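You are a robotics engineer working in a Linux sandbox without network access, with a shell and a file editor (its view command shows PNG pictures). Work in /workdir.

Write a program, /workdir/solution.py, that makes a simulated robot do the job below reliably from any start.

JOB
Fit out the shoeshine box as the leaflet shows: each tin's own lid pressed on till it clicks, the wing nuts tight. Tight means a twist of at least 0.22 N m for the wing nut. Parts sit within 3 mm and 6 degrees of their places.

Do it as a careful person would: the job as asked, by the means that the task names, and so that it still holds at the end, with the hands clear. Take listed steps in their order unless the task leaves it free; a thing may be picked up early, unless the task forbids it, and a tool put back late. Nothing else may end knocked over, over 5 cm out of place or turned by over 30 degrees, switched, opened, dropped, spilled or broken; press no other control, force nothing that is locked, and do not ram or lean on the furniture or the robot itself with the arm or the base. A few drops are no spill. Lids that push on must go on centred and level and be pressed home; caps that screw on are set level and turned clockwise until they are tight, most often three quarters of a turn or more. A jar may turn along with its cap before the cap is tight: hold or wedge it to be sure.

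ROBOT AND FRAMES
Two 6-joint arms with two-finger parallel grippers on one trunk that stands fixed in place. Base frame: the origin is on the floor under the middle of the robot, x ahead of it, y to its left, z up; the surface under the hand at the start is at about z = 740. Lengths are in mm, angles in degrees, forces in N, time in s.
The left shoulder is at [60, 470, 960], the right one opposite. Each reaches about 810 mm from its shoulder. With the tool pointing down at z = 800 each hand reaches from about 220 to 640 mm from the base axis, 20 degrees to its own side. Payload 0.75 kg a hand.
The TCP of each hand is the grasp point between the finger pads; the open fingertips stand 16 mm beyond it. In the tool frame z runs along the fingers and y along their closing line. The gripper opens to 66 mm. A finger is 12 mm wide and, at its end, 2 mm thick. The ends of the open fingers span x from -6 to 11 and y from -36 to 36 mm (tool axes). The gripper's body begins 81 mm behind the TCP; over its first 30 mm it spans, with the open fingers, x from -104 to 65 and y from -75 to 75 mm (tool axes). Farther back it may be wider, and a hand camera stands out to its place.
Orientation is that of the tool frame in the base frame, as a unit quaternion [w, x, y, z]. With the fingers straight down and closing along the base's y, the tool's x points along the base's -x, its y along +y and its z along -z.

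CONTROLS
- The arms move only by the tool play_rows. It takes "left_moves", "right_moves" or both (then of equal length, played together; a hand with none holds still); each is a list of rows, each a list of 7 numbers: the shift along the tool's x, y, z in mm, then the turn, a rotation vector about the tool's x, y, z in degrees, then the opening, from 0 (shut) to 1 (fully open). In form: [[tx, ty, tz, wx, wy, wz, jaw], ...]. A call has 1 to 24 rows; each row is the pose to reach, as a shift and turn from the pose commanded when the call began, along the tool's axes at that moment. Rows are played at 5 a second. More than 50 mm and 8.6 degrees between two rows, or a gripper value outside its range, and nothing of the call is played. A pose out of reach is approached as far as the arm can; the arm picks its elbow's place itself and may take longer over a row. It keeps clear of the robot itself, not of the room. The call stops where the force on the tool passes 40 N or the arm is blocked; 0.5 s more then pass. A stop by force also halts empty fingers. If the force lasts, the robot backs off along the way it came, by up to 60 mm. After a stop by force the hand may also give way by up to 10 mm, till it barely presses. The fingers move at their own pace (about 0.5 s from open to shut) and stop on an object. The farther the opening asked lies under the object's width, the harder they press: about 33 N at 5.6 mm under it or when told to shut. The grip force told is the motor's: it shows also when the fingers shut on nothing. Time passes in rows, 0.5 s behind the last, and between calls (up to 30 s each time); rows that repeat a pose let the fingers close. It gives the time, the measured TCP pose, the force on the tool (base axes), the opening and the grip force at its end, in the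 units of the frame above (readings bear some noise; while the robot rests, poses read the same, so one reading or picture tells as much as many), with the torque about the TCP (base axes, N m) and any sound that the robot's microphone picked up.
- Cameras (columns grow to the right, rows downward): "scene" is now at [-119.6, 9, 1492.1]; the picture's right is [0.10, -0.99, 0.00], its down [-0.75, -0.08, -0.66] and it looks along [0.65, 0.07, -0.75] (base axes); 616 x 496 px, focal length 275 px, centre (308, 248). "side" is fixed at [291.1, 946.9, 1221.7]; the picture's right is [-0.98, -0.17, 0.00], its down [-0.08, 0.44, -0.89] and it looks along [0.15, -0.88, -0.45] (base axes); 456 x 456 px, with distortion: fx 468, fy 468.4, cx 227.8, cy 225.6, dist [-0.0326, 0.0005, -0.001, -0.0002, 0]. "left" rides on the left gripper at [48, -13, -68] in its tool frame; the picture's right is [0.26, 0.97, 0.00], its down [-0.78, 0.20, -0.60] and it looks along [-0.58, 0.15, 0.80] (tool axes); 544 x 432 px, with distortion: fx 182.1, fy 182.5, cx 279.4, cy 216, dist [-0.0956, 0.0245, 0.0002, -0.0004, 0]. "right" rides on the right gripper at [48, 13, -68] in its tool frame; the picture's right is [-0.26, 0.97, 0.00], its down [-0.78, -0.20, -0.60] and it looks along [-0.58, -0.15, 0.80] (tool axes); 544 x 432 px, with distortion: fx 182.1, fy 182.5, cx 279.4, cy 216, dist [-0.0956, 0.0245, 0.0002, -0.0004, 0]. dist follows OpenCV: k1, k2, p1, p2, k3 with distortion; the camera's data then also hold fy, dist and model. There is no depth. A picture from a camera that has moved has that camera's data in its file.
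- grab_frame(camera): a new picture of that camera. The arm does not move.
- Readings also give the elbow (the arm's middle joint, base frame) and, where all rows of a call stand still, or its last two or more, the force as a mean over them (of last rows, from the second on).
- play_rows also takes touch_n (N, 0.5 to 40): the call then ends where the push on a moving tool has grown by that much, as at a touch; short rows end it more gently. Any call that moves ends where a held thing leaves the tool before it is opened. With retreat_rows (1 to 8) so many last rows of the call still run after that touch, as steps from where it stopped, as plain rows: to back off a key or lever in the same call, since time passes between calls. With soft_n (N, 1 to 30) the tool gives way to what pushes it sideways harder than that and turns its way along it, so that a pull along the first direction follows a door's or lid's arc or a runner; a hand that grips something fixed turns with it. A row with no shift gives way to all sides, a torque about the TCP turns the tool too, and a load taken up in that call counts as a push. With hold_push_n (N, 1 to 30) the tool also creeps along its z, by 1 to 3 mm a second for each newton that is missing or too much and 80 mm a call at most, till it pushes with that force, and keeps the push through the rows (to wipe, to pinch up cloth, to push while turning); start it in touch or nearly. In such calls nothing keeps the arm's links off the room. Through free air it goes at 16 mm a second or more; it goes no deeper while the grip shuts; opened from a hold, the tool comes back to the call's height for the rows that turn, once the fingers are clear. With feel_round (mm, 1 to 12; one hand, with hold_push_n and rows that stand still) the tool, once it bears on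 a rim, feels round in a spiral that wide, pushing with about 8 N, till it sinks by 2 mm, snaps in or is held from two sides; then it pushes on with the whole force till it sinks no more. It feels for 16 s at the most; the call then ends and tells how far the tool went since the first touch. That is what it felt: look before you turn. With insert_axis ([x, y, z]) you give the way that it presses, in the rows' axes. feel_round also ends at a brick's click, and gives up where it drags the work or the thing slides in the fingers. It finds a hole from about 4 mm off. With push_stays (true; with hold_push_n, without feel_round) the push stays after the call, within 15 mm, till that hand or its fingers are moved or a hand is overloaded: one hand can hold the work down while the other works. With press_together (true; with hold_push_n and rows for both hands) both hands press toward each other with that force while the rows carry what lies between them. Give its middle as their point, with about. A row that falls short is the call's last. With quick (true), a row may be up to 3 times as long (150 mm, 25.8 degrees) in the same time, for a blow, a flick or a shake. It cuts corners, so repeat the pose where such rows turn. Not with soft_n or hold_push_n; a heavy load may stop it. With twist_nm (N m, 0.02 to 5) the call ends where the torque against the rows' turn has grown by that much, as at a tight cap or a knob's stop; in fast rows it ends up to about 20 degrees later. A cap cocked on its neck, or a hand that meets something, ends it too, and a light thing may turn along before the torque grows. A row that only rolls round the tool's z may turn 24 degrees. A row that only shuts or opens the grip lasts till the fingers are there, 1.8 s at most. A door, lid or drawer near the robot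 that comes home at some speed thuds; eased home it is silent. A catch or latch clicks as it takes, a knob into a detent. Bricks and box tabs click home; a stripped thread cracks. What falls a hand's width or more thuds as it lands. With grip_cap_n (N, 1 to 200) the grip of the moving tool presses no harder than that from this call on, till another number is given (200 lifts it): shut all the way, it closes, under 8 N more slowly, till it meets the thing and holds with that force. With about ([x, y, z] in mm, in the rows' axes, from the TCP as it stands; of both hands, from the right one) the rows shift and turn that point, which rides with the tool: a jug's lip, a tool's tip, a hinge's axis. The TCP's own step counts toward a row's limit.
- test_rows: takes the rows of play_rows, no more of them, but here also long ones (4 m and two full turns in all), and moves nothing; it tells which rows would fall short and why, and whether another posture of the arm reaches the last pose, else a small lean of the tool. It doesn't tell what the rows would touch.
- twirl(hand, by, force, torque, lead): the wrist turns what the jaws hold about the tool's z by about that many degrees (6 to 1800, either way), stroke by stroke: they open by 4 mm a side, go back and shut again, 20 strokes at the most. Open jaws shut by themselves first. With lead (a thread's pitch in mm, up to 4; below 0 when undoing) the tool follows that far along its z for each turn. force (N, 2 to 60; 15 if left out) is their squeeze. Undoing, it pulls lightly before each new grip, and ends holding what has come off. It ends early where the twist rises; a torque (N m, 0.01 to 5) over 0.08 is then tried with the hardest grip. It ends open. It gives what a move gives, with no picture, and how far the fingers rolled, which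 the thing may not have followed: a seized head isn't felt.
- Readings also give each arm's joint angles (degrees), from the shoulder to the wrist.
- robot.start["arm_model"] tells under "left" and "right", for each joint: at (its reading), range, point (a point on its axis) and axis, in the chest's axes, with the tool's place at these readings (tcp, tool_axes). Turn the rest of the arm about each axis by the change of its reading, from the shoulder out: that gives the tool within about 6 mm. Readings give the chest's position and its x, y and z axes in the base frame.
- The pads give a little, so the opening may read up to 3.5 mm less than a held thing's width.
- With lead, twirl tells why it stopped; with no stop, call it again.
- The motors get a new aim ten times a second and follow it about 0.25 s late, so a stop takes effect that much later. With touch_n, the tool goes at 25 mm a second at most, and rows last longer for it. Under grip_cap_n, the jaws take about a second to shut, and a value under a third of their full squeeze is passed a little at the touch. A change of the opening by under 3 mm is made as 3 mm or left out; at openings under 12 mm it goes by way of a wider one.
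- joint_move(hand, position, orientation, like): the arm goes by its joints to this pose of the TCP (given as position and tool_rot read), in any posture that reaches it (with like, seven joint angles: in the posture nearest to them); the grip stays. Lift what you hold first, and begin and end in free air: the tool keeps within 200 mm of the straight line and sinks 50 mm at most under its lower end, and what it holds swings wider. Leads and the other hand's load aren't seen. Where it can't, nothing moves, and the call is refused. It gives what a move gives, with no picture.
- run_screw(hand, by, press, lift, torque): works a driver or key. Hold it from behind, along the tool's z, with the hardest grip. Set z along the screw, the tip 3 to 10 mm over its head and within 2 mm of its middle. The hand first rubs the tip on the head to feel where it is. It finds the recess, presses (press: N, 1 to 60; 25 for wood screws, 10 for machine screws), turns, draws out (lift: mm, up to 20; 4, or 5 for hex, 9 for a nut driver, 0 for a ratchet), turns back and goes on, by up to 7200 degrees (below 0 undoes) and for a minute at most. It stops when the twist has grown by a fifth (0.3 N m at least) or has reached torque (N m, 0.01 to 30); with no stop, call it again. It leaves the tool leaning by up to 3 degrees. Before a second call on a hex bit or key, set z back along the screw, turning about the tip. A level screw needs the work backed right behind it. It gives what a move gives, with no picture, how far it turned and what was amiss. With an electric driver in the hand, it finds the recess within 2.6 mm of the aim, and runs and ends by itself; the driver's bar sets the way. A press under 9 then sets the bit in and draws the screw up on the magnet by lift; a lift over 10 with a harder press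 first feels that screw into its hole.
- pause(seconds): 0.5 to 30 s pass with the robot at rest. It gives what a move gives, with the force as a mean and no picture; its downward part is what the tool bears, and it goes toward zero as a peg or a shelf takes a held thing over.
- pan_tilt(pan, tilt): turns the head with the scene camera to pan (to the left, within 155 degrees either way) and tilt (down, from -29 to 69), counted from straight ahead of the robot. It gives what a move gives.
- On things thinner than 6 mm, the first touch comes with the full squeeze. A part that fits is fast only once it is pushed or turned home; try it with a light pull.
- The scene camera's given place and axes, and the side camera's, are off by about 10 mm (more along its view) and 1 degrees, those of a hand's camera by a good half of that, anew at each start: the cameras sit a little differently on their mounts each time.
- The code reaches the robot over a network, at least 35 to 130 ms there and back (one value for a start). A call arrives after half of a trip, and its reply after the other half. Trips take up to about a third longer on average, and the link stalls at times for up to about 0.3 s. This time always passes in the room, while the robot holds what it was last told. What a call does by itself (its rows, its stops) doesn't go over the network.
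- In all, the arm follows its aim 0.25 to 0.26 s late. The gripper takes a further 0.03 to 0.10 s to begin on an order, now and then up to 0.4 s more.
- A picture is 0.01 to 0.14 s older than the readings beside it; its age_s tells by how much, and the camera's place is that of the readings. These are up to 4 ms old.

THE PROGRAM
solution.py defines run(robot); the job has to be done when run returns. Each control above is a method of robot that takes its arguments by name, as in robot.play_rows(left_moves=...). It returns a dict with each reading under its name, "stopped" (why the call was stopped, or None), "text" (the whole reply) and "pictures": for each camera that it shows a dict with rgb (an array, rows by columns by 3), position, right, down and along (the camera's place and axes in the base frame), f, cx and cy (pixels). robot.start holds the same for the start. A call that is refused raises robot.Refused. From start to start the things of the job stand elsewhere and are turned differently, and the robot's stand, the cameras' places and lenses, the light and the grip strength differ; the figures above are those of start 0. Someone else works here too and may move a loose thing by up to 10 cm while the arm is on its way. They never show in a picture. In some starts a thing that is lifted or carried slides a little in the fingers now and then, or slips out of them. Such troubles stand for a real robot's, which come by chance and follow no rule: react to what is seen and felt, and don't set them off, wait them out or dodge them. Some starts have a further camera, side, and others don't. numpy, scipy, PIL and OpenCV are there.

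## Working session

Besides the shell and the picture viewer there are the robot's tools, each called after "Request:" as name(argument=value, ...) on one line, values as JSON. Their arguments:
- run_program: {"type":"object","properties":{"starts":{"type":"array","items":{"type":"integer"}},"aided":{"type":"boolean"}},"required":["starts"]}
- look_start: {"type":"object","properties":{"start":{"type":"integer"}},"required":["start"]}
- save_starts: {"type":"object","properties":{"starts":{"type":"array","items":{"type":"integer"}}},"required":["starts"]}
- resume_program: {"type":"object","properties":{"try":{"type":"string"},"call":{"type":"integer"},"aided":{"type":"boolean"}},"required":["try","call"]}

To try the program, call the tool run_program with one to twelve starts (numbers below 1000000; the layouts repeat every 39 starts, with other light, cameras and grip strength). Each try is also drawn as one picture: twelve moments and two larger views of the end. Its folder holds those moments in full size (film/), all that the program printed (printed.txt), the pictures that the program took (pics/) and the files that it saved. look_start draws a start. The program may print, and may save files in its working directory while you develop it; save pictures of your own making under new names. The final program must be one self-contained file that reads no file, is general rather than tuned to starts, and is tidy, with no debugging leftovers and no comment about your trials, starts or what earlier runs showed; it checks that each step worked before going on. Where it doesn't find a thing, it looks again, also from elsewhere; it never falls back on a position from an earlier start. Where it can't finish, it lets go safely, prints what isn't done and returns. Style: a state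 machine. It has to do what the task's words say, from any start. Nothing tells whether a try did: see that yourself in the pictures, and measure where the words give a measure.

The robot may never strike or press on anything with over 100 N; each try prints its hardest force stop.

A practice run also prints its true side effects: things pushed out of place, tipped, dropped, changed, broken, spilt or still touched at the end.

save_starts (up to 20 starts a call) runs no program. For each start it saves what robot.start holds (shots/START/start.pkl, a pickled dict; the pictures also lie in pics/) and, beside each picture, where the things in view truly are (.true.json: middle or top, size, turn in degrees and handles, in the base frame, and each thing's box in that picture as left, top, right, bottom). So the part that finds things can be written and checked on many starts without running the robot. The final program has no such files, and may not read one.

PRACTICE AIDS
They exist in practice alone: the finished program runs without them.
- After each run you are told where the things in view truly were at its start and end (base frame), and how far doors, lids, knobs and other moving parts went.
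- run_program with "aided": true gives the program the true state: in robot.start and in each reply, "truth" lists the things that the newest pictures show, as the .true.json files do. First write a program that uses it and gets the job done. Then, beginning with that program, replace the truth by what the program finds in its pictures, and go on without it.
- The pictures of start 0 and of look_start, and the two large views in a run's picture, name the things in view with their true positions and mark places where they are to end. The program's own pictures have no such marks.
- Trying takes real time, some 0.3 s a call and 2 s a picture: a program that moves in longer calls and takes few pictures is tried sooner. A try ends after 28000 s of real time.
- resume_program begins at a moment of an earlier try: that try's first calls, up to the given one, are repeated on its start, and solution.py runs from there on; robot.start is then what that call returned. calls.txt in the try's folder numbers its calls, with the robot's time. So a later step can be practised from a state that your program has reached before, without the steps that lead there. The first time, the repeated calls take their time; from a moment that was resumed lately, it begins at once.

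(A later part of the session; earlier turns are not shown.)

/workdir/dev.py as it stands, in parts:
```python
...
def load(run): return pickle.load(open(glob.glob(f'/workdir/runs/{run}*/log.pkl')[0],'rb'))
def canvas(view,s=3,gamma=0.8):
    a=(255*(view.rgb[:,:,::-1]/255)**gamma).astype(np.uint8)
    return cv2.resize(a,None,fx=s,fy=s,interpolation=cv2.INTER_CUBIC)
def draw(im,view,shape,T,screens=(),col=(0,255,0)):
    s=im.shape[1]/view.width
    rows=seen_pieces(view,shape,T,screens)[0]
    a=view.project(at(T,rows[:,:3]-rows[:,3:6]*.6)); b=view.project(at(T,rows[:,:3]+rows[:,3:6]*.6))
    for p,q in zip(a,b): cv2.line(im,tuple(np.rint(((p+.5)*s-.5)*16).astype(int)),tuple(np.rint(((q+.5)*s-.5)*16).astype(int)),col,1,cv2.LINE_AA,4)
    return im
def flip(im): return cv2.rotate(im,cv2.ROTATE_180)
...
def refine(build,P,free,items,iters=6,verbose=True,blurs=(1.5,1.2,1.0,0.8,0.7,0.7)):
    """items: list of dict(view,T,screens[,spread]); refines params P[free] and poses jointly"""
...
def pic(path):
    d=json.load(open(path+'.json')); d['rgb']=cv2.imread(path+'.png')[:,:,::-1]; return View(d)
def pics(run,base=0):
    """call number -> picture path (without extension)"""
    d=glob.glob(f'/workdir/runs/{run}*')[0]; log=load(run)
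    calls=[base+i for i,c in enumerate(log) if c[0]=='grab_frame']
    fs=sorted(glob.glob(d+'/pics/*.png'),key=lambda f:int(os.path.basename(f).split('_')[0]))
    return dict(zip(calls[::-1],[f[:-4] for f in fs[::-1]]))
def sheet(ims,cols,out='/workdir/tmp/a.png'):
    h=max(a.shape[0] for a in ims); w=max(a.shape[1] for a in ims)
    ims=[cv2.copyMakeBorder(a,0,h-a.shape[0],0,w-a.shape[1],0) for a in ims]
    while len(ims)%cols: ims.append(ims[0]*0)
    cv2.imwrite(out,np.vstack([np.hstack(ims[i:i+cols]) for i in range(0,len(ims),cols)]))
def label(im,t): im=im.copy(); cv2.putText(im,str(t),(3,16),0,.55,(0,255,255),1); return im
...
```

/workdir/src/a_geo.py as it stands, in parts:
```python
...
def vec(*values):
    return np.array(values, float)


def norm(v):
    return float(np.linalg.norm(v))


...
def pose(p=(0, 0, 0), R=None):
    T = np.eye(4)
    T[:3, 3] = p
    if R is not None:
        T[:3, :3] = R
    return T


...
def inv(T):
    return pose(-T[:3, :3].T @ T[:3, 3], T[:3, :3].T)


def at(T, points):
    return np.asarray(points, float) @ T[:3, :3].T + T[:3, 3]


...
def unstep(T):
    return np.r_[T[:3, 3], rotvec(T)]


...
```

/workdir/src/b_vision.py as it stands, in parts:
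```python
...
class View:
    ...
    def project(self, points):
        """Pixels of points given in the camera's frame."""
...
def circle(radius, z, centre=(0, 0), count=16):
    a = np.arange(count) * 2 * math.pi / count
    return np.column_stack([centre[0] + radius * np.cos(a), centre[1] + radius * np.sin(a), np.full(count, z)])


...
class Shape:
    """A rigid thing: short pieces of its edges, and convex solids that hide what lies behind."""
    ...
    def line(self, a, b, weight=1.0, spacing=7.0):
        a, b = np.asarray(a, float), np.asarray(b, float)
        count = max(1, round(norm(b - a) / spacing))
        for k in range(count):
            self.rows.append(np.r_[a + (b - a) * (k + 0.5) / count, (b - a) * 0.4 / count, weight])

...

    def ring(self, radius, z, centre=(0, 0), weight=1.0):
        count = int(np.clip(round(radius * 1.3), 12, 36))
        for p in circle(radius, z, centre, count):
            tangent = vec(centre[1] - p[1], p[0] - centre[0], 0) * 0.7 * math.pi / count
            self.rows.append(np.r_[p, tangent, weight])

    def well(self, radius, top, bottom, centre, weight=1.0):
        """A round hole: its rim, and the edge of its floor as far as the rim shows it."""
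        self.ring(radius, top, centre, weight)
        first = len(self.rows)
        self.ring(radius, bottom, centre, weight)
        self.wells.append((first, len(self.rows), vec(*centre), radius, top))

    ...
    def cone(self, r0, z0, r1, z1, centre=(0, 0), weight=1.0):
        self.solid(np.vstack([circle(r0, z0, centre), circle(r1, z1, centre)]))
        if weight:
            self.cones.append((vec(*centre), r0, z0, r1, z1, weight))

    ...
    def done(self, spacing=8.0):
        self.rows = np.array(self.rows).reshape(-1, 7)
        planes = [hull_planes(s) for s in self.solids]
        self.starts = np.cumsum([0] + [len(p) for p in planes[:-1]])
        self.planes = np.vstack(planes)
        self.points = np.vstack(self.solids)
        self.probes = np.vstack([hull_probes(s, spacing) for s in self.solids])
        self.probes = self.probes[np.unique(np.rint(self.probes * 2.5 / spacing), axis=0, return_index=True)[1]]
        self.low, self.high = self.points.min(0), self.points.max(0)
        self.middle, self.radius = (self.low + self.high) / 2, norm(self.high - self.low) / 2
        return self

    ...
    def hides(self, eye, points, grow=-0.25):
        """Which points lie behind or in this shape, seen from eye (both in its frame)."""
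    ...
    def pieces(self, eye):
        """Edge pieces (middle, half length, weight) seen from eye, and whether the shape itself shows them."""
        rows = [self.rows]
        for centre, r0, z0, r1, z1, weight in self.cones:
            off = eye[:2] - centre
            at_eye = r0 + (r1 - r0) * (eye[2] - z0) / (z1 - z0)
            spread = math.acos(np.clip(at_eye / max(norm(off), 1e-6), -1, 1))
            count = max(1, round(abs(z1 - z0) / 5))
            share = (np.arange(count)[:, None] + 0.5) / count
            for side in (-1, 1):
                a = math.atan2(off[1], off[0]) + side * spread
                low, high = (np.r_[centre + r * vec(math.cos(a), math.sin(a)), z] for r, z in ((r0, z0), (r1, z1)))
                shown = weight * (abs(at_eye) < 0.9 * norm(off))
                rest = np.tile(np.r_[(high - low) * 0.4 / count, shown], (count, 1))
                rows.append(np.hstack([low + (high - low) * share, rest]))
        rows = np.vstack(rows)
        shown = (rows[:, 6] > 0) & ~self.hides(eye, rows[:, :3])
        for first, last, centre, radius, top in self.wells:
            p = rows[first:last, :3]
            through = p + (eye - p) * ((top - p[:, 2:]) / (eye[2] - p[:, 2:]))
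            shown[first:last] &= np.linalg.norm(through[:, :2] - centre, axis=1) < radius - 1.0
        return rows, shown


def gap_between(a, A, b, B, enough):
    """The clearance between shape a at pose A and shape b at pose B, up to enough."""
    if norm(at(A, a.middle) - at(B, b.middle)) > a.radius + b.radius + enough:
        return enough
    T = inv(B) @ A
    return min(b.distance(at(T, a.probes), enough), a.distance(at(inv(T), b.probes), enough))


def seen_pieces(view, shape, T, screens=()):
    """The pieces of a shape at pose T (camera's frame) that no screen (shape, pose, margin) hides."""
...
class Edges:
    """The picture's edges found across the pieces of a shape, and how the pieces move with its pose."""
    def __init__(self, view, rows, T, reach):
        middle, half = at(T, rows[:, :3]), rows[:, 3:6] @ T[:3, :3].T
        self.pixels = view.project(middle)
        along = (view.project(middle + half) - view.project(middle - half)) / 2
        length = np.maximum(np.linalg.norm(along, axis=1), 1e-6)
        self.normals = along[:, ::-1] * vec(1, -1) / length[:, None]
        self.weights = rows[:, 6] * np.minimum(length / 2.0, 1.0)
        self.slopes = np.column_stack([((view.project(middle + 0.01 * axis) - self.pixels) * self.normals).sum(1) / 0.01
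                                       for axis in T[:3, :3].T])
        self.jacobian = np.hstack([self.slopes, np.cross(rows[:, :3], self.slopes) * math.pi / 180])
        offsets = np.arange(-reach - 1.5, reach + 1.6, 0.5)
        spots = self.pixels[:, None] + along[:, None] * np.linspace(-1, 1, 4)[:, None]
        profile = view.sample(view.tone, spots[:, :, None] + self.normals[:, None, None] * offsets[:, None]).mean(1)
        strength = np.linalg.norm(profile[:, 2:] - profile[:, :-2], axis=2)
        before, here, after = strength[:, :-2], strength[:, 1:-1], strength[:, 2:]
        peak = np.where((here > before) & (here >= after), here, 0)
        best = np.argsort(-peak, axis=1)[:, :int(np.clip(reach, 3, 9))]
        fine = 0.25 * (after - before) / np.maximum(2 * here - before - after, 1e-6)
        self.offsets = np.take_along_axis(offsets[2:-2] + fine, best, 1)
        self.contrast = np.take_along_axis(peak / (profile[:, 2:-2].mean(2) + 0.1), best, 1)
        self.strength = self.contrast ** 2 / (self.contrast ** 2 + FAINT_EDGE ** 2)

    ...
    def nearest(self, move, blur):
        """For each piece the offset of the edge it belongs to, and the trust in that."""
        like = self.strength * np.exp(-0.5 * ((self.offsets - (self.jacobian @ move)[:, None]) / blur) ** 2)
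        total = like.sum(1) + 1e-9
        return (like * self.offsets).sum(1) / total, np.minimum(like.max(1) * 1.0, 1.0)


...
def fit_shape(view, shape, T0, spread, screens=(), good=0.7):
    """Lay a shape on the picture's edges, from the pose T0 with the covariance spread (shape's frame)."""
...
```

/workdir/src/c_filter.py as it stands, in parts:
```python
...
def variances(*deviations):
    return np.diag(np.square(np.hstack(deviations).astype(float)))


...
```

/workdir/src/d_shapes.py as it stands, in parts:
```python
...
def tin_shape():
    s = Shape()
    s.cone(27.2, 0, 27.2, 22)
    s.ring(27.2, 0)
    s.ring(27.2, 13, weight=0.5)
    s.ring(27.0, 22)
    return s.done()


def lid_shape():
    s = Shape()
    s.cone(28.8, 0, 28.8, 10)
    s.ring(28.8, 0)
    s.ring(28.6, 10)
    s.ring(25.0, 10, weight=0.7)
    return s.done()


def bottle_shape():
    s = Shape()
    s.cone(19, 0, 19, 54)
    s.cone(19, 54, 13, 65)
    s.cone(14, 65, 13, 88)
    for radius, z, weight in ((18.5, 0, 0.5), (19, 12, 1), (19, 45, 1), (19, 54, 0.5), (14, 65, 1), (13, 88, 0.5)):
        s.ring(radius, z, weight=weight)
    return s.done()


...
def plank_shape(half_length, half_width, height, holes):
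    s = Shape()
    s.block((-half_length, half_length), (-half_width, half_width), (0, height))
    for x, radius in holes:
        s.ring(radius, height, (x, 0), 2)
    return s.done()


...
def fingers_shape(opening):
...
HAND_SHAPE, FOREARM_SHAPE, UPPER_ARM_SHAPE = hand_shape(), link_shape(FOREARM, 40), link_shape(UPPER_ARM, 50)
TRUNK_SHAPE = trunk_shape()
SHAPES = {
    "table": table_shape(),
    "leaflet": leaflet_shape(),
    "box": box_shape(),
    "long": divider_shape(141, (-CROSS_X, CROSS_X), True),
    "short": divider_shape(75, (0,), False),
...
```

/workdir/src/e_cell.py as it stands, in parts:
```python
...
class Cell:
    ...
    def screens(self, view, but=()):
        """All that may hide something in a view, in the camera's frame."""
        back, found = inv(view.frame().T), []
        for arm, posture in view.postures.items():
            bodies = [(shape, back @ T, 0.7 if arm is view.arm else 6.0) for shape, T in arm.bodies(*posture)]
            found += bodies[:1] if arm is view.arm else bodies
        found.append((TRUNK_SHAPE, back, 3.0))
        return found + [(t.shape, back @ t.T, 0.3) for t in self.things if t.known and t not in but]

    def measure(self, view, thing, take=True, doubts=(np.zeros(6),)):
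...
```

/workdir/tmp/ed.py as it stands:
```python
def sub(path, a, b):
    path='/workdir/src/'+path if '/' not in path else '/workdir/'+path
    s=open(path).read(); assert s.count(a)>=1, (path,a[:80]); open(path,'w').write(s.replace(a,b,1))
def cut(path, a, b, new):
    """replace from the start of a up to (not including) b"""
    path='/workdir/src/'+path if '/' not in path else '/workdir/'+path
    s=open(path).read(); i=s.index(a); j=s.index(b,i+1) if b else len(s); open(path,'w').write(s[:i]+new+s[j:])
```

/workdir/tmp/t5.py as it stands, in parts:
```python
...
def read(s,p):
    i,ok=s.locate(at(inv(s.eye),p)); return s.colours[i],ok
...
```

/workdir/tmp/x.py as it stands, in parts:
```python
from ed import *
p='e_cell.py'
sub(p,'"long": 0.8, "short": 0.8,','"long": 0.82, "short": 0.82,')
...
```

View /workdir/tmp/a.png

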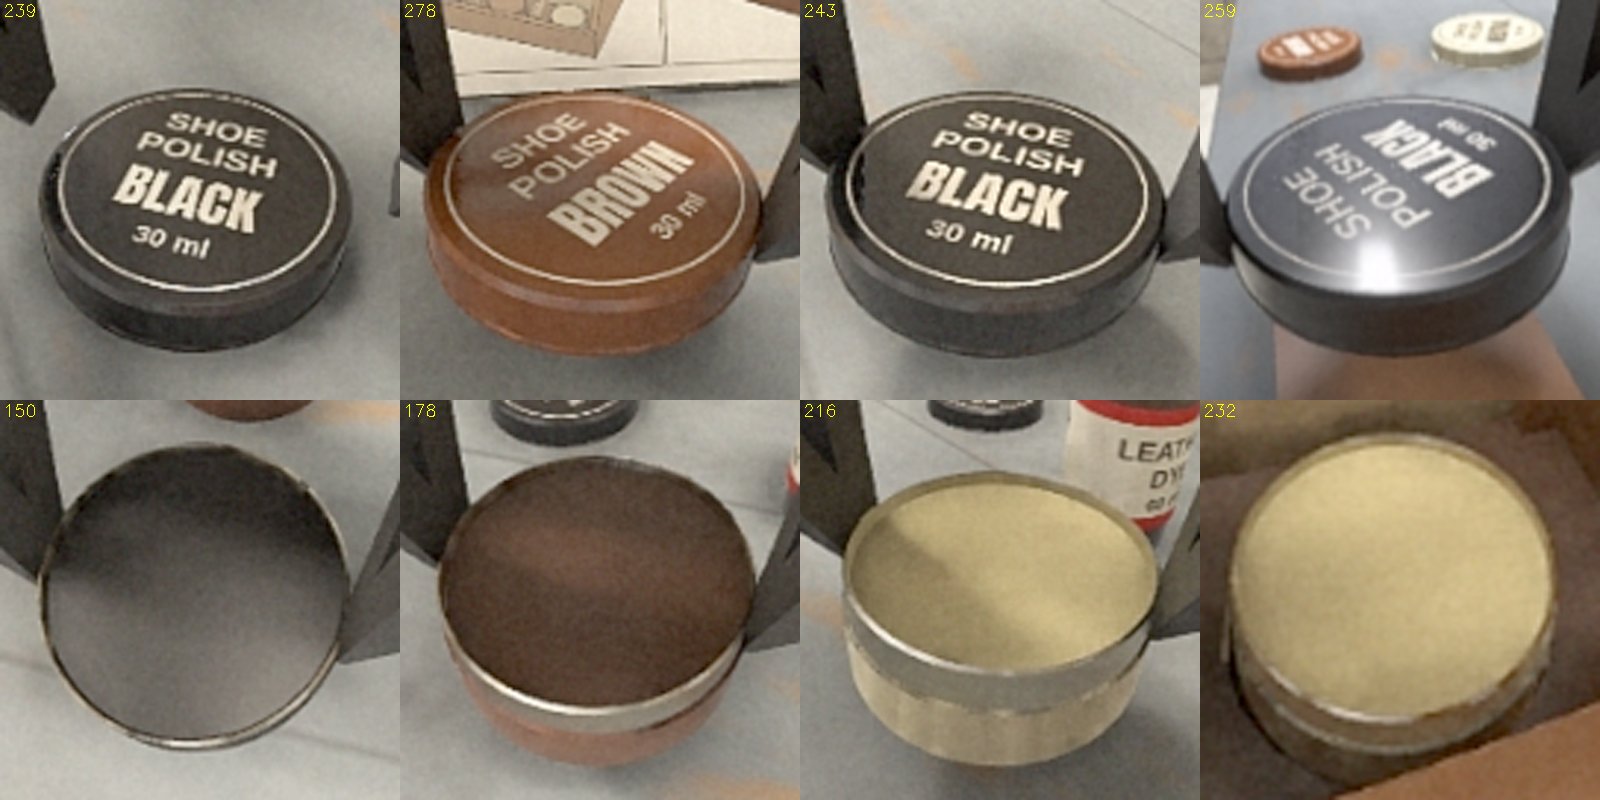

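```bash
cd /workdir && rm -rf src_bak8 && cp -r src src_bak8 && cat > tmp/e1.py <<'E'
from ed import *
sub('b_vision.py','(b - a) * 0.4 / count, weight])','(b - a) * 0.4 / count, weight, 0])')
sub('b_vision.py','''    def ring(self, radius, z, centre=(0, 0), weight=1.0):
''','''    def ring(self, radius, z, centre=(0, 0), weight=1.0, drawn=False):
        """A round edge, or a thin line if it is drawn."""
''')
sub('b_vision.py','np.r_[p, tangent, weight]','np.r_[p, tangent, weight, drawn]')
sub('b_vision.py','reshape(-1, 7)','reshape(-1, 8)')
sub('b_vision.py','np.r_[(high - low) * 0.4 / count, shown]','np.r_[(high - low) * 0.4 / count, shown, 0]')
sub('b_vision.py','(middle, half length, weight)','(middle, half length, weight, drawn)')
sub('b_vision.py','rows[:, 6] * np.minimum(length / 2.0, 1.0)','rows[:, 6] * np.clip(length / 2 - rows[:, 7] / 2, 0, 1)')
sub('b_vision.py','''        before, here, after = strength''','''        drawn = np.flatnonzero(rows[:, 7])
        wide = np.pad(profile[drawn], ((0, 0), (2, 2), (0, 0)), "edge")
        strength[drawn] = np.sqrt(np.maximum(((wide[:, 3:-3] - wide[:, :-6]) * (wide[:, 3:-3] - wide[:, 6:])).sum(2), 0))
        before, here, after = strength''')
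E
cd tmp && ../py e1.py && cd .. && grep -n "rows\b" src/d_shapes.py src/d_skins.py dev.py | head; cat > tmp/lr.py <<'E'
from dev import *
def build(R,zb,zs,rt,zt,rl):
    s=Shape(); s.cone(R,zb,R,zs); s.cone(R,zs,rt,zt,weight=0); s.ring(R,zb); s.ring(R,zs,weight=.5); s.ring(rt,zt,weight=.5); s.ring(rl,10,weight=2,drawn=True); return s.done()
its=[]
for run in ('028_start29','028_start36','028_start40','028_start45'):
    base,items=pickle.load(open(f'/workdir/runs/{run}/items.pkl','rb')); P=pics(run,base)
    for it in items:
        if it['kind']=='lid' and it['arm'] and it['T'] is not None and norm(it['T'][:3,3])<135 and it['score']>0.68:
            sc=[(SHAPES[k],T,0.3) for k,T in it['others']]+[(fingers_shape(round(max(0,it['arm'][0]))),it['arm'][1],0.7)]
            its.append(dict(view=pic(P[it['call']]),T=it['T'],T0=it['T0'],screens=sc,spread=it['spread']+variances(.3,.3,.3,.3,.3,.3),name=it['name'],call=it['call'],run=run))
print(len(its))
P=dict(R=28.8,zb=0,zs=8.5,rt=27.5,zt=10,rl=25)
refine(build,P,['R','zs','rt','rl','zb'],its,8); refine(build,P,['R','zs','rt','zt','rl','zb'],its,8)
S=build(**P); ims=[]
for I in its:
    rows,idx=seen_pieces(I['view'],S,I['T'],I['screens']); e=Edges(I['view'],rows,I['T'],4); off,tr=e.nearest(np.zeros(6),.7)
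    g=[(idx<36),(idx>=36)&(idx<72),(idx>=72)&(idx<108),rows[:,7]>0]
    print(I['run'][-2:],I['call'],I['name'],unstep(inv(I['T0'])@I['T']),'trust',np.array([tr[m].mean() for m in g]),'rms line %.2f'%np.sqrt((off[g[3]]**2*tr[g[3]]).sum()/tr[g[3]].sum()))
E
./py tmp/lr.py
```

```text
python3.13: can't open file '/workdir/e1.py': [Errno 2] No such file or directory
bash: tmp/lr.py: No such file or directory
bash: ./py: No such file or directory
```

```bash
cd /workdir && cat py; sed -i 's/^from ed import/from tmp.ed import/' tmp/e1.py; ./py tmp/e1.py; cat > tmp/lr.py <<'E'
from dev import *
def build(R,zb,zs,rt,zt,rl):
    s=Shape(); s.cone(R,zb,R,zs); s.cone(R,zs,rt,zt,weight=0); s.ring(R,zb); s.ring(R,zs,weight=.5); s.ring(rt,zt,weight=.5); s.ring(rl,10,weight=2,drawn=True); return s.done()
its=[]
for run in ('028_start29','028_start36','028_start40','028_start45'):
    base,items=pickle.load(open(f'/workdir/runs/{run}/items.pkl','rb')); P=pics(run,base)
    for it in items:
        if it['kind']=='lid' and it['arm'] and it['T'] is not None and norm(it['T'][:3,3])<135 and it['score']>0.68:
            sc=[(SHAPES[k],T,0.3) for k,T in it['others']]+[(fingers_shape(round(max(0,it['arm'][0]))),it['arm'][1],0.7)]
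            its.append(dict(view=pic(P[it['call']]),T=it['T'],T0=it['T0'],screens=sc,spread=it['spread']+variances(.3,.3,.3,.3,.3,.3),name=it['name'],call=it['call'],run=run))
print(len(its))
P=dict(R=28.8,zb=0,zs=8.5,rt=27.5,zt=10,rl=25)
refine(build,P,['R','zs','rt','rl','zb'],its,8); refine(build,P,['R','zs','rt','zt','rl','zb'],its,8)
S=build(**P); ims=[]
for I in its:
    rows,idx=seen_pieces(I['view'],S,I['T'],I['screens']); e=Edges(I['view'],rows,I['T'],4); off,tr=e.nearest(np.zeros(6),.7)
    g=[(idx<36),(idx>=36)&(idx<72),(idx>=72)&(idx<108),rows[:,7]>0]
    print(I['run'][-2:],I['call'],I['name'],unstep(inv(I['T0'])@I['T']),'trust',np.array([tr[m].mean() for m in g]),'rms line %.2f'%np.sqrt((off[g[3]]**2*tr[g[3]]).sum()/tr[g[3]].sum()))
E
./py tmp/lr.py
```

```text
#!/bin/sh
cd /workdir; PYTHONPATH=/workdir:/workdir/tmp:$PYTHONPATH OMP_NUM_THREADS=1 OPENBLAS_NUM_THREADS=1 exec python3 "$@"
37
score 0.865 R=28.92(0.02) zs=8.75(0.04) rt=27.84(0.02) rl=25.00(3.00) zb=-1.19(0.05)
score 0.864 R=28.91(0.02) zs=8.70(0.03) rt=27.80(0.02) zt=9.77(0.03) rl=25.00(3.00) zb=-1.22(0.05)
29 237 black lid [-1.12  1.76  0.07  0.12  0.12  0.05] trust [0.89 0.87 0.78 0.98] rms line 0.10
29 239 black lid [ 0.34  0.42  1.03  0.02 -0.19  0.01] trust [0.88 0.82 0.81 0.99] rms line 0.08
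29 243 black lid [ 0.23  0.42  0.75 -0.19 -0.03 -0.  ] trust [0.87 0.82 0.88 0.98] rms line 0.07
29 246 black lid [ 0.51  0.12  0.54 -0.09  0.33 -0.  ] trust [0.78 0.7  0.71 0.99] rms line 0.08
29 248 black lid [ 0.52  0.06  0.37 -0.18  0.38  0.  ] trust [0.82 0.75 0.62 0.99] rms line 0.09
29 250 black lid [ 0.48  0.08  0.53 -0.1  -0.13  0.  ] trust [0.79 0.7  0.63 0.97] rms line 0.16
29 270 brown lid [-0.04  0.2  -0.85  0.07  0.19 -0.01] trust [0.81 0.8  0.84 0.97] rms line 0.13
29 272 brown lid [0.73 0.08 0.46 0.07 0.19 0.01] trust [0.86 0.84 0.73 0.98] rms line 0.10
29 278 brown lid [ 0.28  1.11  0.8  -0.03  0.28 -0.  ] trust [0.77 0.81 0.73 0.98] rms line 0.10
29 280 brown lid [ 0.48  0.17  0.52 -0.18  0.24 -0.  ] trust [0.71 0.74 0.68 0.98] rms line 0.11
29 282 brown lid [ 0.46  0.08  0.66 -0.01  0.11 -0.  ] trust [0.84 0.82 0.79 0.98] rms line 0.11
29 284 brown lid [ 0.44  0.07  0.62 -0.04  0.2   0.  ] trust [0.64 0.81 0.8  0.98] rms line 0.10
36 228 black lid [-0.73  1.39 -0.14  0.13  0.12  0.02] trust [0.85 0.85 0.84 0.98] rms line 0.08
36 230 black lid [ 0.22  0.7   0.55  0.07 -0.05 -0.  ] trust [0.88 0.71 0.81 0.98] rms line 0.07
36 234 black lid [ 0.58 -0.09  0.63  0.17  0.13  0.  ] trust [0.84 0.73 0.85 0.83] rms line 0.16
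36 237 black lid [ 0.72 -0.03  0.34 -0.21  0.32  0.  ] trust [0.6  0.75 0.59 0.98] rms line 0.12
36 239 black lid [ 0.66  0.03  0.52 -0.13 -0.17  0.  ] trust [0.82 0.75 0.63 0.97] rms line 0.16
36 241 black lid [ 0.55  0.04  0.59 -0.14 -0.03  0.  ] trust [0.69 0.78 0.64 0.97] rms line 0.15
36 269 brown lid [-0.97 -1.2  -1.05  0.33 -0.04  0.06] trust [0.79 0.85 0.63 0.92] rms line 0.26
36 271 brown lid [-0.59 -0.88 -0.28  0.25 -0.05  0.02] trust [0.77 0.85 0.74 0.96] rms line 0.15
36 275 brown lid [-0.57  0.45  0.84 -0.25  0.65 -0.  ] trust [0.75 0.76 0.66 0.98] rms line 0.12
36 278 brown lid [ 0.5   0.09  0.64 -0.05 -0.3  -0.  ] trust [0.88 0.65 0.68 0.98] rms line 0.11
36 280 brown lid [0.4  0.1  0.5  0.02 0.51 0.  ] trust [0.81 0.68 0.54 0.98] rms line 0.11
40 271 black lid [-0.24  1.97 -0.7  -0.18  0.06 -0.03] trust [0.85 0.72 0.83 0.84] rms line 0.17
40 273 black lid [-0.48  0.73 -0.02 -0.13 -0.06  0.03] trust [0.82 0.73 0.82 0.92] rms line 0.11
40 277 black lid [ 0.96  0.19  0.3  -0.18 -0.13  0.  ] trust [0.75 0.81 0.93 0.95] rms line 0.08
40 280 black lid [ 0.39  0.11  0.65  0.01  0.48 -0.  ] trust [0.72 0.76 0.84 0.96] rms line 0.11
45 231 black lid [-5.81 12.74 -0.48  0.56  0.63 -0.38] trust [0.85 0.82 0.78 0.95] rms line 0.21
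45 233 black lid [ 0.48  0.14  0.59 -0.05  0.04  0.03] trust [0.83 0.79 0.72 0.98] rms line 0.13
45 237 black lid [ 0.02  0.18  1.22 -0.29 -0.32 -0.  ] trust [0.81 0.87 0.72 0.98] rms line 0.13
45 239 black lid [ 0.4   0.13  0.61 -0.04  0.03 -0.  ] trust [0.76 0.89 0.69 0.99] rms line 0.11
45 241 black lid [ 0.36  0.08  0.63 -0.02  0.13  0.  ] trust [0.77 0.86 0.78 0.99] rms line 0.11
45 254 black lid [-1.3   0.31 -0.36  0.01 -0.27 -0.02] trust [0.74 0.79 0.83 0.91] rms line 0.16
45 259 black lid [ 1.15 -0.67  1.41  0.05 -0.21  0.  ] trust [0.89 0.71 0.86 0.83] rms line 0.09
45 262 black lid [ 0.53 -0.03  0.54  0.27  0.51  0.  ] trust [0.64 0.85 0.8  0.86] rms line 0.09
45 264 black lid [ 0.36 -0.06  0.63  0.2   0.46  0.  ] trust [0.61 0.77 0.7  0.98] rms line 0.13
45 266 black lid [-0.3   0.08  0.45 -0.02 -1.19  0.  ] trust [0.58 0.78 0.73 0.94] rms line 0.23
```

```bash
cd /workdir && grep -oh '"name": "[^"]*lid[^}]*' shots/0/pics/*scene*.true.json | cut -c1-170; sed -i 's/def build(R,zb,zs,rt,zt,rl)/def build(R,zb,zs,rt,zt,rl,zl)/; s/s.ring(rl,10,/s.ring(rl,zl,/; s/^P=dict.*/P=dict(R=28.9,zb=0,zs=9.9,rt=27.8,zt=11,rl=25.1,zl=11.2)\nfor I in its: I["T"]=I["T"]@pose((0,0,-.6)); I["spread"]=I["spread"]+variances(.5,.5,1,0,0,0)/; s/^refine.*/refine(build,P,["zs","rt","zt","rl","zl"],its,10); refine(build,P,["R","zs","rt","zt","rl","zl"],its,10)/' tmp/lr.py; ./py tmp/lr.py | head -9
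```

```text
"name": "black tin lid", "centre": [508.0, 177.0, 745.0], "size": [58.0, 58.0, 10.0], "yaw": 87.0, "tilt": 0, "foot_top_z": [740.0, 750.0], "box": [265, 241, 281, 255]
"name": "brown tin lid", "centre": [707.0, 187.0, 745.0], "size": [58.0, 58.0, 10.0], "yaw": 31.0, "tilt": 0, "foot_top_z": [740.0, 750.0]
"name": "neutral tin lid", "centre": [410.0, 194.0, 745.0], "size": [58.0, 58.0, 10.0], "yaw": -174.0, "tilt": 0, "foot_top_z": [740.0, 750.0], "box": [254, 262, 272, 277
37
score 0.866 zs=9.80(0.06) rt=27.74(0.02) zt=10.82(0.06) rl=24.92(0.02) zl=11.05(0.05)
score 0.865 R=28.63(0.04) zs=9.84(0.06) rt=27.53(0.04) zt=10.90(0.06) rl=24.74(0.04) zl=11.12(0.05)
29 237 black lid [-1.52  1.1  -0.17  0.09  0.12  0.04] trust [0.9  0.86 0.78 0.98] rms line 0.09
29 239 black lid [-0.04 -0.22  0.65  0.04 -0.17 -0.  ] trust [0.89 0.83 0.82 0.99] rms line 0.08
29 243 black lid [-0.45  0.24  0.17 -0.18 -0.08 -0.  ] trust [0.87 0.83 0.88 0.98] rms line 0.05
29 246 black lid [-0.13 -0.05 -0.03 -0.07  0.24 -0.  ] trust [0.78 0.7  0.72 0.98] rms line 0.08
29 248 black lid [-0.12 -0.11 -0.22 -0.16  0.3  -0.  ] trust [0.82 0.74 0.61 0.99] rms line 0.10
29 250 black lid [-0.2  -0.1  -0.02 -0.1  -0.19 -0.  ] trust [0.79 0.7  0.61 0.98] rms line 0.13
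```

```bash
cd /workdir && cat > tmp/e1.py <<'E'
from tmp.ed import *
cut('d_shapes.py','def lid_shape','def bottle_shape','''def lid_shape():
    s = Shape()
    s.cone(28.7, 0, 28.7, 9.2)
    s.cone(28.7, 9.2, 27.6, 10.2, weight=0)
    for radius, z, weight in ((29.1, 0, 1), (28.7, 9.2, 0.5), (27.6, 10.2, 0.5)):
        s.ring(radius, z, weight=weight)
    s.ring(24.8, 10.4, weight=2, drawn=True)
    return s.done()


''')
sub('e_cell.py','''        found.append((TRUNK_SHAPE, back, 3.0))
''','''        found.append((TRUNK_SHAPE, back, 3.0))
        found += [(DECK_SHAPE, back @ t.T, 0.3) for t in self.things if t.kind == "box" and t.known and t not in but]
''')
E
./py tmp/e1.py; sed -n '/^def rack_shape/,$p' src/d_shapes.py | tail -32; cat > tmp/tr.py <<'E'
from dev import *
def build(R,zb,rm,zm,rt,rp,zp,rl,zl):
    s=Shape(); s.cone(R,0,R,22); s.ring(R,zb); s.ring(rm,zm,weight=.5); s.ring(rt,22,weight=1); 
    n=len(s.rows); s.ring(rp,zp,weight=.5); s.wells.append((n,len(s.rows),vec(0,0),27.5,22)); s.ring(rl,zl,weight=1,drawn=True)
    s.solids=[np.vstack([circle(R,0),circle(R,17)])]
    return s.done()
its=[]
for run in ('028_start29','028_start36','028_start40','028_start45'):
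    base,items=pickle.load(open(f'/workdir/runs/{run}/items.pkl','rb')); P=pics(run,base)
    for it in items:
        if it['kind']=='tin' and it['arm'] and it['T'] is not None and norm(it['T'][:3,3])<150 and it['score']>0.62:
            sc=[(SHAPES[k],T,0.3) for k,T in it['others']]+[(fingers_shape(round(max(0,it['arm'][0]))),it['arm'][1],0.7)]+[(plank_shape(143,76,11.5,[]),T,.3) for k,T in it['others'] if k=='box']
            its.append(dict(view=pic(P[it['call']]),T=it['T'],T0=it['T0'],screens=sc,spread=it['spread']+variances(.3,.3,.3,.3,.3,.3),name=it['name'],call=it['call'],run=run))
print(len(its))
P=dict(R=27.2,zb=0,rm=27.2,zm=13,rt=27.1,rp=26.4,zp=18,rl=26.8,zl=22)
refine(build,P,['zb','zm','rt','rp','zp','rl','zl','rm'],its,10)
S=build(**P); G=[]
for I in its:
    rows,idx=seen_pieces(I['view'],S,I['T'],I['screens']); e=Edges(I['view'],rows,I['T'],4); off,tr=e.nearest(np.zeros(6),.7)
    r=S.rows; keys=sorted({(round(norm(x[:2]),2),round(x[2],2),x[7]) for x in r})
    g=[(abs(np.linalg.norm(rows[:,:2],axis=1)-k[0])<.02)&(abs(rows[:,2]-k[1])<.02) for k in keys]
    G.append([tr[m].mean() if m.any() else np.nan for m in g]+[np.sqrt((off[m]**2*tr[m]).sum()/tr[m].sum()) if m.any() else np.nan for m in g])
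print(keys)
for c in ('black','brown','neutral'): print(c,np.nanmean([g for g,I in zip(G,its) if c in I['name']],0))
E
sed -i 's/^TRUNK_SHAPE = /DECK_SHAPE = plank_shape(143, 76, DECK_Z - 0.5, [])\nTRUNK_SHAPE = /' src/d_shapes.py; grep -n "DECK_SHAPE" src/*.py; ./py tmp/tr.py
```

```text
def trunk_shape():
    s = Shape()
    s.solid(corners((-200, 176), (-602, 602), (700, 833)))
    return s.done(60)


def link_shape(length, radius):
    s = Shape()
    s.solid(np.vstack([circle(radius, -radius, count=8), circle(radius, length + radius / 2, count=8)]))
    return s.done(25)


HAND_SHAPE, FOREARM_SHAPE, UPPER_ARM_SHAPE = hand_shape(), link_shape(FOREARM, 40), link_shape(UPPER_ARM, 50)
TRUNK_SHAPE = trunk_shape()
SHAPES = {
    "table": table_shape(),
    "leaflet": leaflet_shape(),
    "box": box_shape(),
    "long": divider_shape(141, (-CROSS_X, CROSS_X), True),
    "short": divider_shape(75, (0,), False),
    "tin": tin_shape(),
    "lid": lid_shape(),
    "bottle": bottle_shape(),
    "dauber": dauber_shape(),
    "bar": plank_shape(166, 27, BAR_HEIGHT, ((-STUD_X, 3.5), (-45, 4), (45, 4), (STUD_X, 3.5))),
    "nut": nut_shape(),
    "pad": pad_shape(),
    "rack": rack_shape(),
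    "rest": plank_shape(140.5, 36.4, 20, ()),
}
src/d_shapes.py:233:DECK_SHAPE = plank_shape(143, 76, DECK_Z - 0.5, [])
src/e_cell.py:308:        found += [(DECK_SHAPE, back @ t.T, 0.3) for t in self.things if t.kind == "box" and t.known and t not in but]
92
score 0.658 zb=0.50(0.06) zm=13.58(0.06) rt=26.82(0.02) rp=26.72(0.04) zp=18.80(0.05) rl=26.03(0.02) zl=21.35(0.03) rm=27.39(0.02)
[(26.03, np.float64(21.35), np.float64(1.0)), (26.72, np.float64(18.8), np.float64(0.0)), (26.82, np.float64(22.0), np.float64(0.0)), (27.2, np.float64(0.5), np.float64(0.0)), (27.39, np.float64(13.58), np.float64(0.0))]
black [0.56 0.55 0.81 0.69 0.64 0.46 0.45 0.32 0.41 0.46]
brown [0.61 0.63 0.8  0.76 0.59 0.45 0.44 0.32 0.36 0.39]
neutral [0.4  0.67 0.77 0.7  0.62 0.43 0.43 0.35 0.43 0.4 ]
```

```bash
cd /workdir && sed -i 's/s.ring(27.2, 13, weight=0.5)/s.ring(27.3, 13.5, weight=0.5)/; s/s.ring(27.0, 22)/s.ring(26.9, 22)/' src/d_shapes.py && cat > tmp/vf.py <<'E'
from dev import *
import re
for run in sys.argv[1:]:
    base,items=pickle.load(open(f'/workdir/runs/{run}/items.pkl','rb')); P=pics(run,base)
    f=f'/workdir/runs/{run}/'; txt=open(f+'trace.txt' if os.path.exists(f+'trace.txt') else f+'printed.txt').read()
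    for c,kind in re.findall(r'\[(\d+)\]   verify (\w+)',txt):
        if kind not in('tin','lid'): continue
        it=[i for i in items if i['call']==int(c) and i['kind']==kind][0]; v=pic(P[int(c)])
        sc=[(SHAPES[k],T,0.3) for k,T in it['others']]+[(fingers_shape(round(max(0,it['arm'][0]))),it['arm'][1],0.7)]+[(DECK_SHAPE,T,.3) for k,T in it['others'] if k=='box']
        out=[]
        for d,up in ((np.zeros(6),0),((2.5,2.5,2,6,6,0),3),((2.5,2.5,2,6,6,0),3)):
            ft=fit_shape(v,SHAPES[kind],it['T0']@pose((0,0,up)),it['spread']+variances(d),sc,.8)
            out.append('%.2f/%2.0f %s'%(ft.score,ft.amount,np.round(unstep(inv(it['T0'])@ft.T)[:5],1)))
        print(run[-2:],c,it['name'][:9],' | '.join(out))
E
./py tmp/vf.py 028_start{29,36,40,45}
```

```text
29 166 black tin 0.62/43 [ 0.2 -0.1 -0.6 -0.   0.5] | 0.78/40 [ 0.2 -0.3 -1.6  0.5 -4.2] | 0.78/41 [-0.1 -0.2 -1.9  0.7 -3.2]
29 196 brown tin 0.70/46 [-0.1 -0.2 -1.2  0.1  0. ] | 0.79/45 [-1.3 -1.  -1.8 -1.   2.5] | 0.79/45 [-1.4 -0.9 -1.7 -0.6  2.7]
29 232 neutral t 0.68/48 [ 1.  -0.7 -0.2  0.3  1.1] | 0.76/44 [-1.4 -0.9 -1.4  0.4 -0.7] | 0.73/47 [ 3.3  0.1 -3.  -1.1 -0.6]
29 256 black lid 0.86/99 [ 1.3  0.2  0.3 -0.4  0.4] | 0.86/99 [ 1.4  0.2  0.2 -0.5  0.2] | 0.86/99 [ 1.4  0.2  0.2 -0.5  0.2]
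29 294 brown lid 0.84/101 [ 0.2  0.8 -0.  -0.2  0.2] | 0.84/100 [ 0.2  0.8 -0.  -0.2  0.2] | 0.84/100 [ 0.2  0.8  0.  -0.2  0.2]
36 162 black tin 0.75/41 [-0.9 -0.1 -0.5  0.1 -0.4] | 0.79/40 [-1.2  0.2 -0.7  1.3  0.3] | 0.79/40 [-1.2  0.2 -0.7  1.4  0.3]
36 194 brown tin 0.75/46 [-0.3  0.2 -1.5 -0.3  0.9] | 0.78/46 [-0.8  0.5 -1.6  0.2  2.3] | 0.78/46 [-0.8  0.5 -1.6  0.3  2.3]
36 223 neutral t 0.66/48 [ 0.4  0.1 -0.4  0.2  0.4] | 0.74/48 [ 0.8  0.8 -0.8 -1.8  0.2] | 0.73/48 [ 0.8  0.8 -0.8 -1.7  0.2]
36 251 black lid 0.77/102 [ 0.7 -0.9  0.2 -0.   0.2] | 0.78/102 [ 0.9 -0.9  0.1 -0.2 -0.1] | 0.78/102 [ 0.9 -0.9  0.1 -0.2  0. ]
36 292 brown lid 0.67/96 [ 0.7 -0.  -0.1 -0.2  0.7] | 0.64/96 [ 0.4 -0.3 -0.5 -1.5  2.4] | 0.63/96 [ 0.4 -0.2 -0.5 -1.3  2.5]
40 215 black tin 0.74/49 [ 0.6  0.4 -0.2 -0.3  0.8] | 0.82/47 [ 0.7  0.9 -2.2  0.3  2. ] | 0.79/47 [ 0.9  0.8 -2.4 -0.1  1.8]
40 244 brown tin 0.73/45 [ 0.3  0.2 -1.1  0.1  0.4] | 0.85/45 [-0.4  0.  -2.5 -0.4  2.5] | 0.80/45 [-0.1  0.1 -2.8 -0.5  2.1]
40 266 neutral t 0.75/49 [ 0.   0.3 -1.  -0.   0.5] | 0.74/47 [ 0.6  0.8 -1.8  0.8  0.1] | 0.74/47 [ 0.5  0.8 -1.7  0.8  0.2]
40 294 black lid 0.61/110 [-0.1 -0.4 -0.4  0.3 -0.2] | 0.84/109 [ 2.4  0.2 -0.3 -0.2 -0.1] | 0.84/109 [ 2.4  0.2 -0.2 -0.2 -0.1]
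45 161 black tin 0.72/41 [-0.1  1.4 -0.4 -0.7 -0.2] | 0.77/40 [ 0.7  1.4 -0.7 -0.6 -3. ] | 0.78/41 [ 0.7  1.2 -1.9 -1.  -3.8]
45 190 brown tin 0.65/37 [-0.1  0.3 -1.5  0.2  0.2] | 0.82/38 [ 0.5  0.1 -3.  -0.7  2.9] | 0.82/38 [ 0.5  0.1 -3.  -0.8  2.9]
45 220 neutral t 0.58/36 [-1.4  0.8 -0.7 -0.5 -0.7] | 0.89/40 [-0.8 -1.6 -6.7 -5.9 -0.8] | 0.87/41 [-0.9 -1.8 -6.5 -6.5 -0.4]
45 275 black lid 0.50/99 [-0.1  0.6 -0.6 -0.4 -0.3] | 0.75/103 [ -0.6   2.2   2.5 -13.1  -3.5] | 0.78/103 [ -0.5   2.3   2.4 -12.8  -4. ]
```

```bash
cd /workdir && cat > tmp/e1.py <<'E'
from tmp.ed import *
cut('b_vision.py','''        shown = (rows[:, 6] > 0) & ~self.hides''','def gap_between','''        points, shown = rows[:, :3].copy(), rows[:, 6] > 0
        for first, last, centre, radius, top in self.wells:
            p = points[first:last]
            p += (eye - p) * ((top - p[:, 2:]) / (eye[2] - p[:, 2:]))
            shown[first:last] &= np.linalg.norm(p[:, :2] - centre, axis=1) < radius - 1.0
        return rows, shown & ~self.hides(eye, points)


''')
sub('d_shapes.py','s.ring(26.9, 22)','s.well(26.8, 22, 18.8)')
sub('b_vision.py','def well(self, radius, top, bottom, centre, weight=1.0)','def well(self, radius, top, bottom, centre=(0, 0), weight=1.0)')
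E
./py tmp/e1.py; ./py tmp/vf.py 028_start{29,36,40,45} | grep -v lid
```

```text
29 166 black tin 0.74/56 [ 0.6  0.1 -1.2 -0.3  0.9] | 0.77/48 [ 0.  -0.1 -1.1  1.4 -3.9] | 0.77/46 [ 0.3 -0.3 -1.2  0.8 -4.7]
29 196 brown tin 0.73/61 [ 0.1 -0.1 -1.1 -0.3  0.4] | 0.82/60 [ 0.6  0.9 -2.2  3.  -1.3] | 0.80/60 [ 0.5  0.9 -2.2  3.2 -1.1]
29 232 neutral t 0.72/64 [ 1.  -0.5 -0.5  0.2  1.1] | 0.78/63 [ 2.8 -0.1 -2.6 -1.3 -0.4] | 0.78/63 [ 2.8 -0.1 -2.5 -1.4 -0.2]
36 162 black tin 0.69/51 [-0.7  0.   0.6  0.2 -0.6] | 0.73/47 [-0.4  1.2  0.8  4.  -1.9] | 0.74/48 [-0.4  1.1  1.1  3.8 -1.8]
36 194 brown tin 0.73/62 [-0.4  0.2 -1.6 -0.3  0.9] | 0.79/61 [-0.6  0.3 -1.7 -0.2  1.6] | 0.77/61 [-0.7  0.2 -1.5 -0.2  1.8]
36 223 neutral t 0.70/64 [ 0.3  0.3 -0.6  0.4  0.5] | 0.73/63 [ 0.8  0.6 -1.1  2.   0.3] | 0.74/63 [ 1.3  0.6 -1.6 -1.7 -0.2]
40 215 black tin 0.70/65 [ 0.6  0.3  0.2 -0.3  0.5] | 0.75/63 [ 2.2 -0.6 -2.  -2.6 -0.9] | 0.77/62 [ 1.8 -0.6 -1.7 -2.4 -0.6]
40 244 brown tin 0.72/61 [ 0.3  0.3 -0.6  0.2  0.1] | 0.79/60 [ 0.1  1.4 -1.6  3.3  1.1] | 0.79/60 [ 0.2  1.4 -1.6  3.3  1. ]
40 266 neutral t 0.75/65 [-0.2  0.5 -1.   0.2  0.7] | 0.76/64 [ 0.1  0.9 -1.5  1.1  0.6] | 0.76/63 [ 0.4  0.9 -1.8  1.1  0.2]
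45 161 black tin 0.66/49 [-0.2  1.2 -0.5 -0.7 -0.3] | 0.77/46 [-0.1  1.1 -1.8 -1.5 -1.5] | 0.76/49 [ 0.4  1.4 -1.5 -0.7 -3. ]
45 190 brown tin 0.61/55 [-0.1  0.4 -1.4  0.   0.3] | 0.81/54 [ 1.   0.2 -3.1 -0.4  2. ] | 0.82/53 [ 0.6 -0.  -2.9 -1.3  0.3]
45 220 neutral t 0.56/36 [-1.2  0.8 -0.6 -0.5 -0.6] | 0.82/45 [-0.8 -0.8 -5.9 -3.5 -0.7] | 0.63/46 [-2.2 -1.9 -2.7 -7.2  1.2]
```

```bash
cd /workdir && cat > tmp/lz.py <<'E'
from dev import *
ims=[]; top=[]
for run,c in (('028_start45',190),('028_start45',220),('028_start29',196),('028_start40',244)):
    base,items=pickle.load(open(f'/workdir/runs/{run}/items.pkl','rb')); v=pic(pics(run,base)[c])
    it=[i for i in items if i['call']==c and i['kind']=='tin'][-1]
    u=v.project(at(it['T0'],SHAPES['tin'].middle[None]))[0].astype(int); h=50; s=4
    v.rgb=255*(v.rgb/255)**.7
    for out,d in ((top,0),(ims,1)):
        im=canvas(v,s)
        if d:
            draw(im,v,SHAPES['tin'],it['T0'],[(DECK_SHAPE,T,.3) for k,T in it['others'] if k=='box'],(0,0,255))
            for k,T in it['others']:
                if k=='box': draw(im,v,SHAPES['box'],T,[(SHAPES['tin'],it['T0'],.3)],(255,255,0))
        out.append(label(flip(im[(u[1]-h)*s:(u[1]+h)*s,(u[0]-h)*s:(u[0]+h)*s]),c))
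sheet(top+ims,4)
E
./py tmp/lz.py
```

```text
(no output)
```

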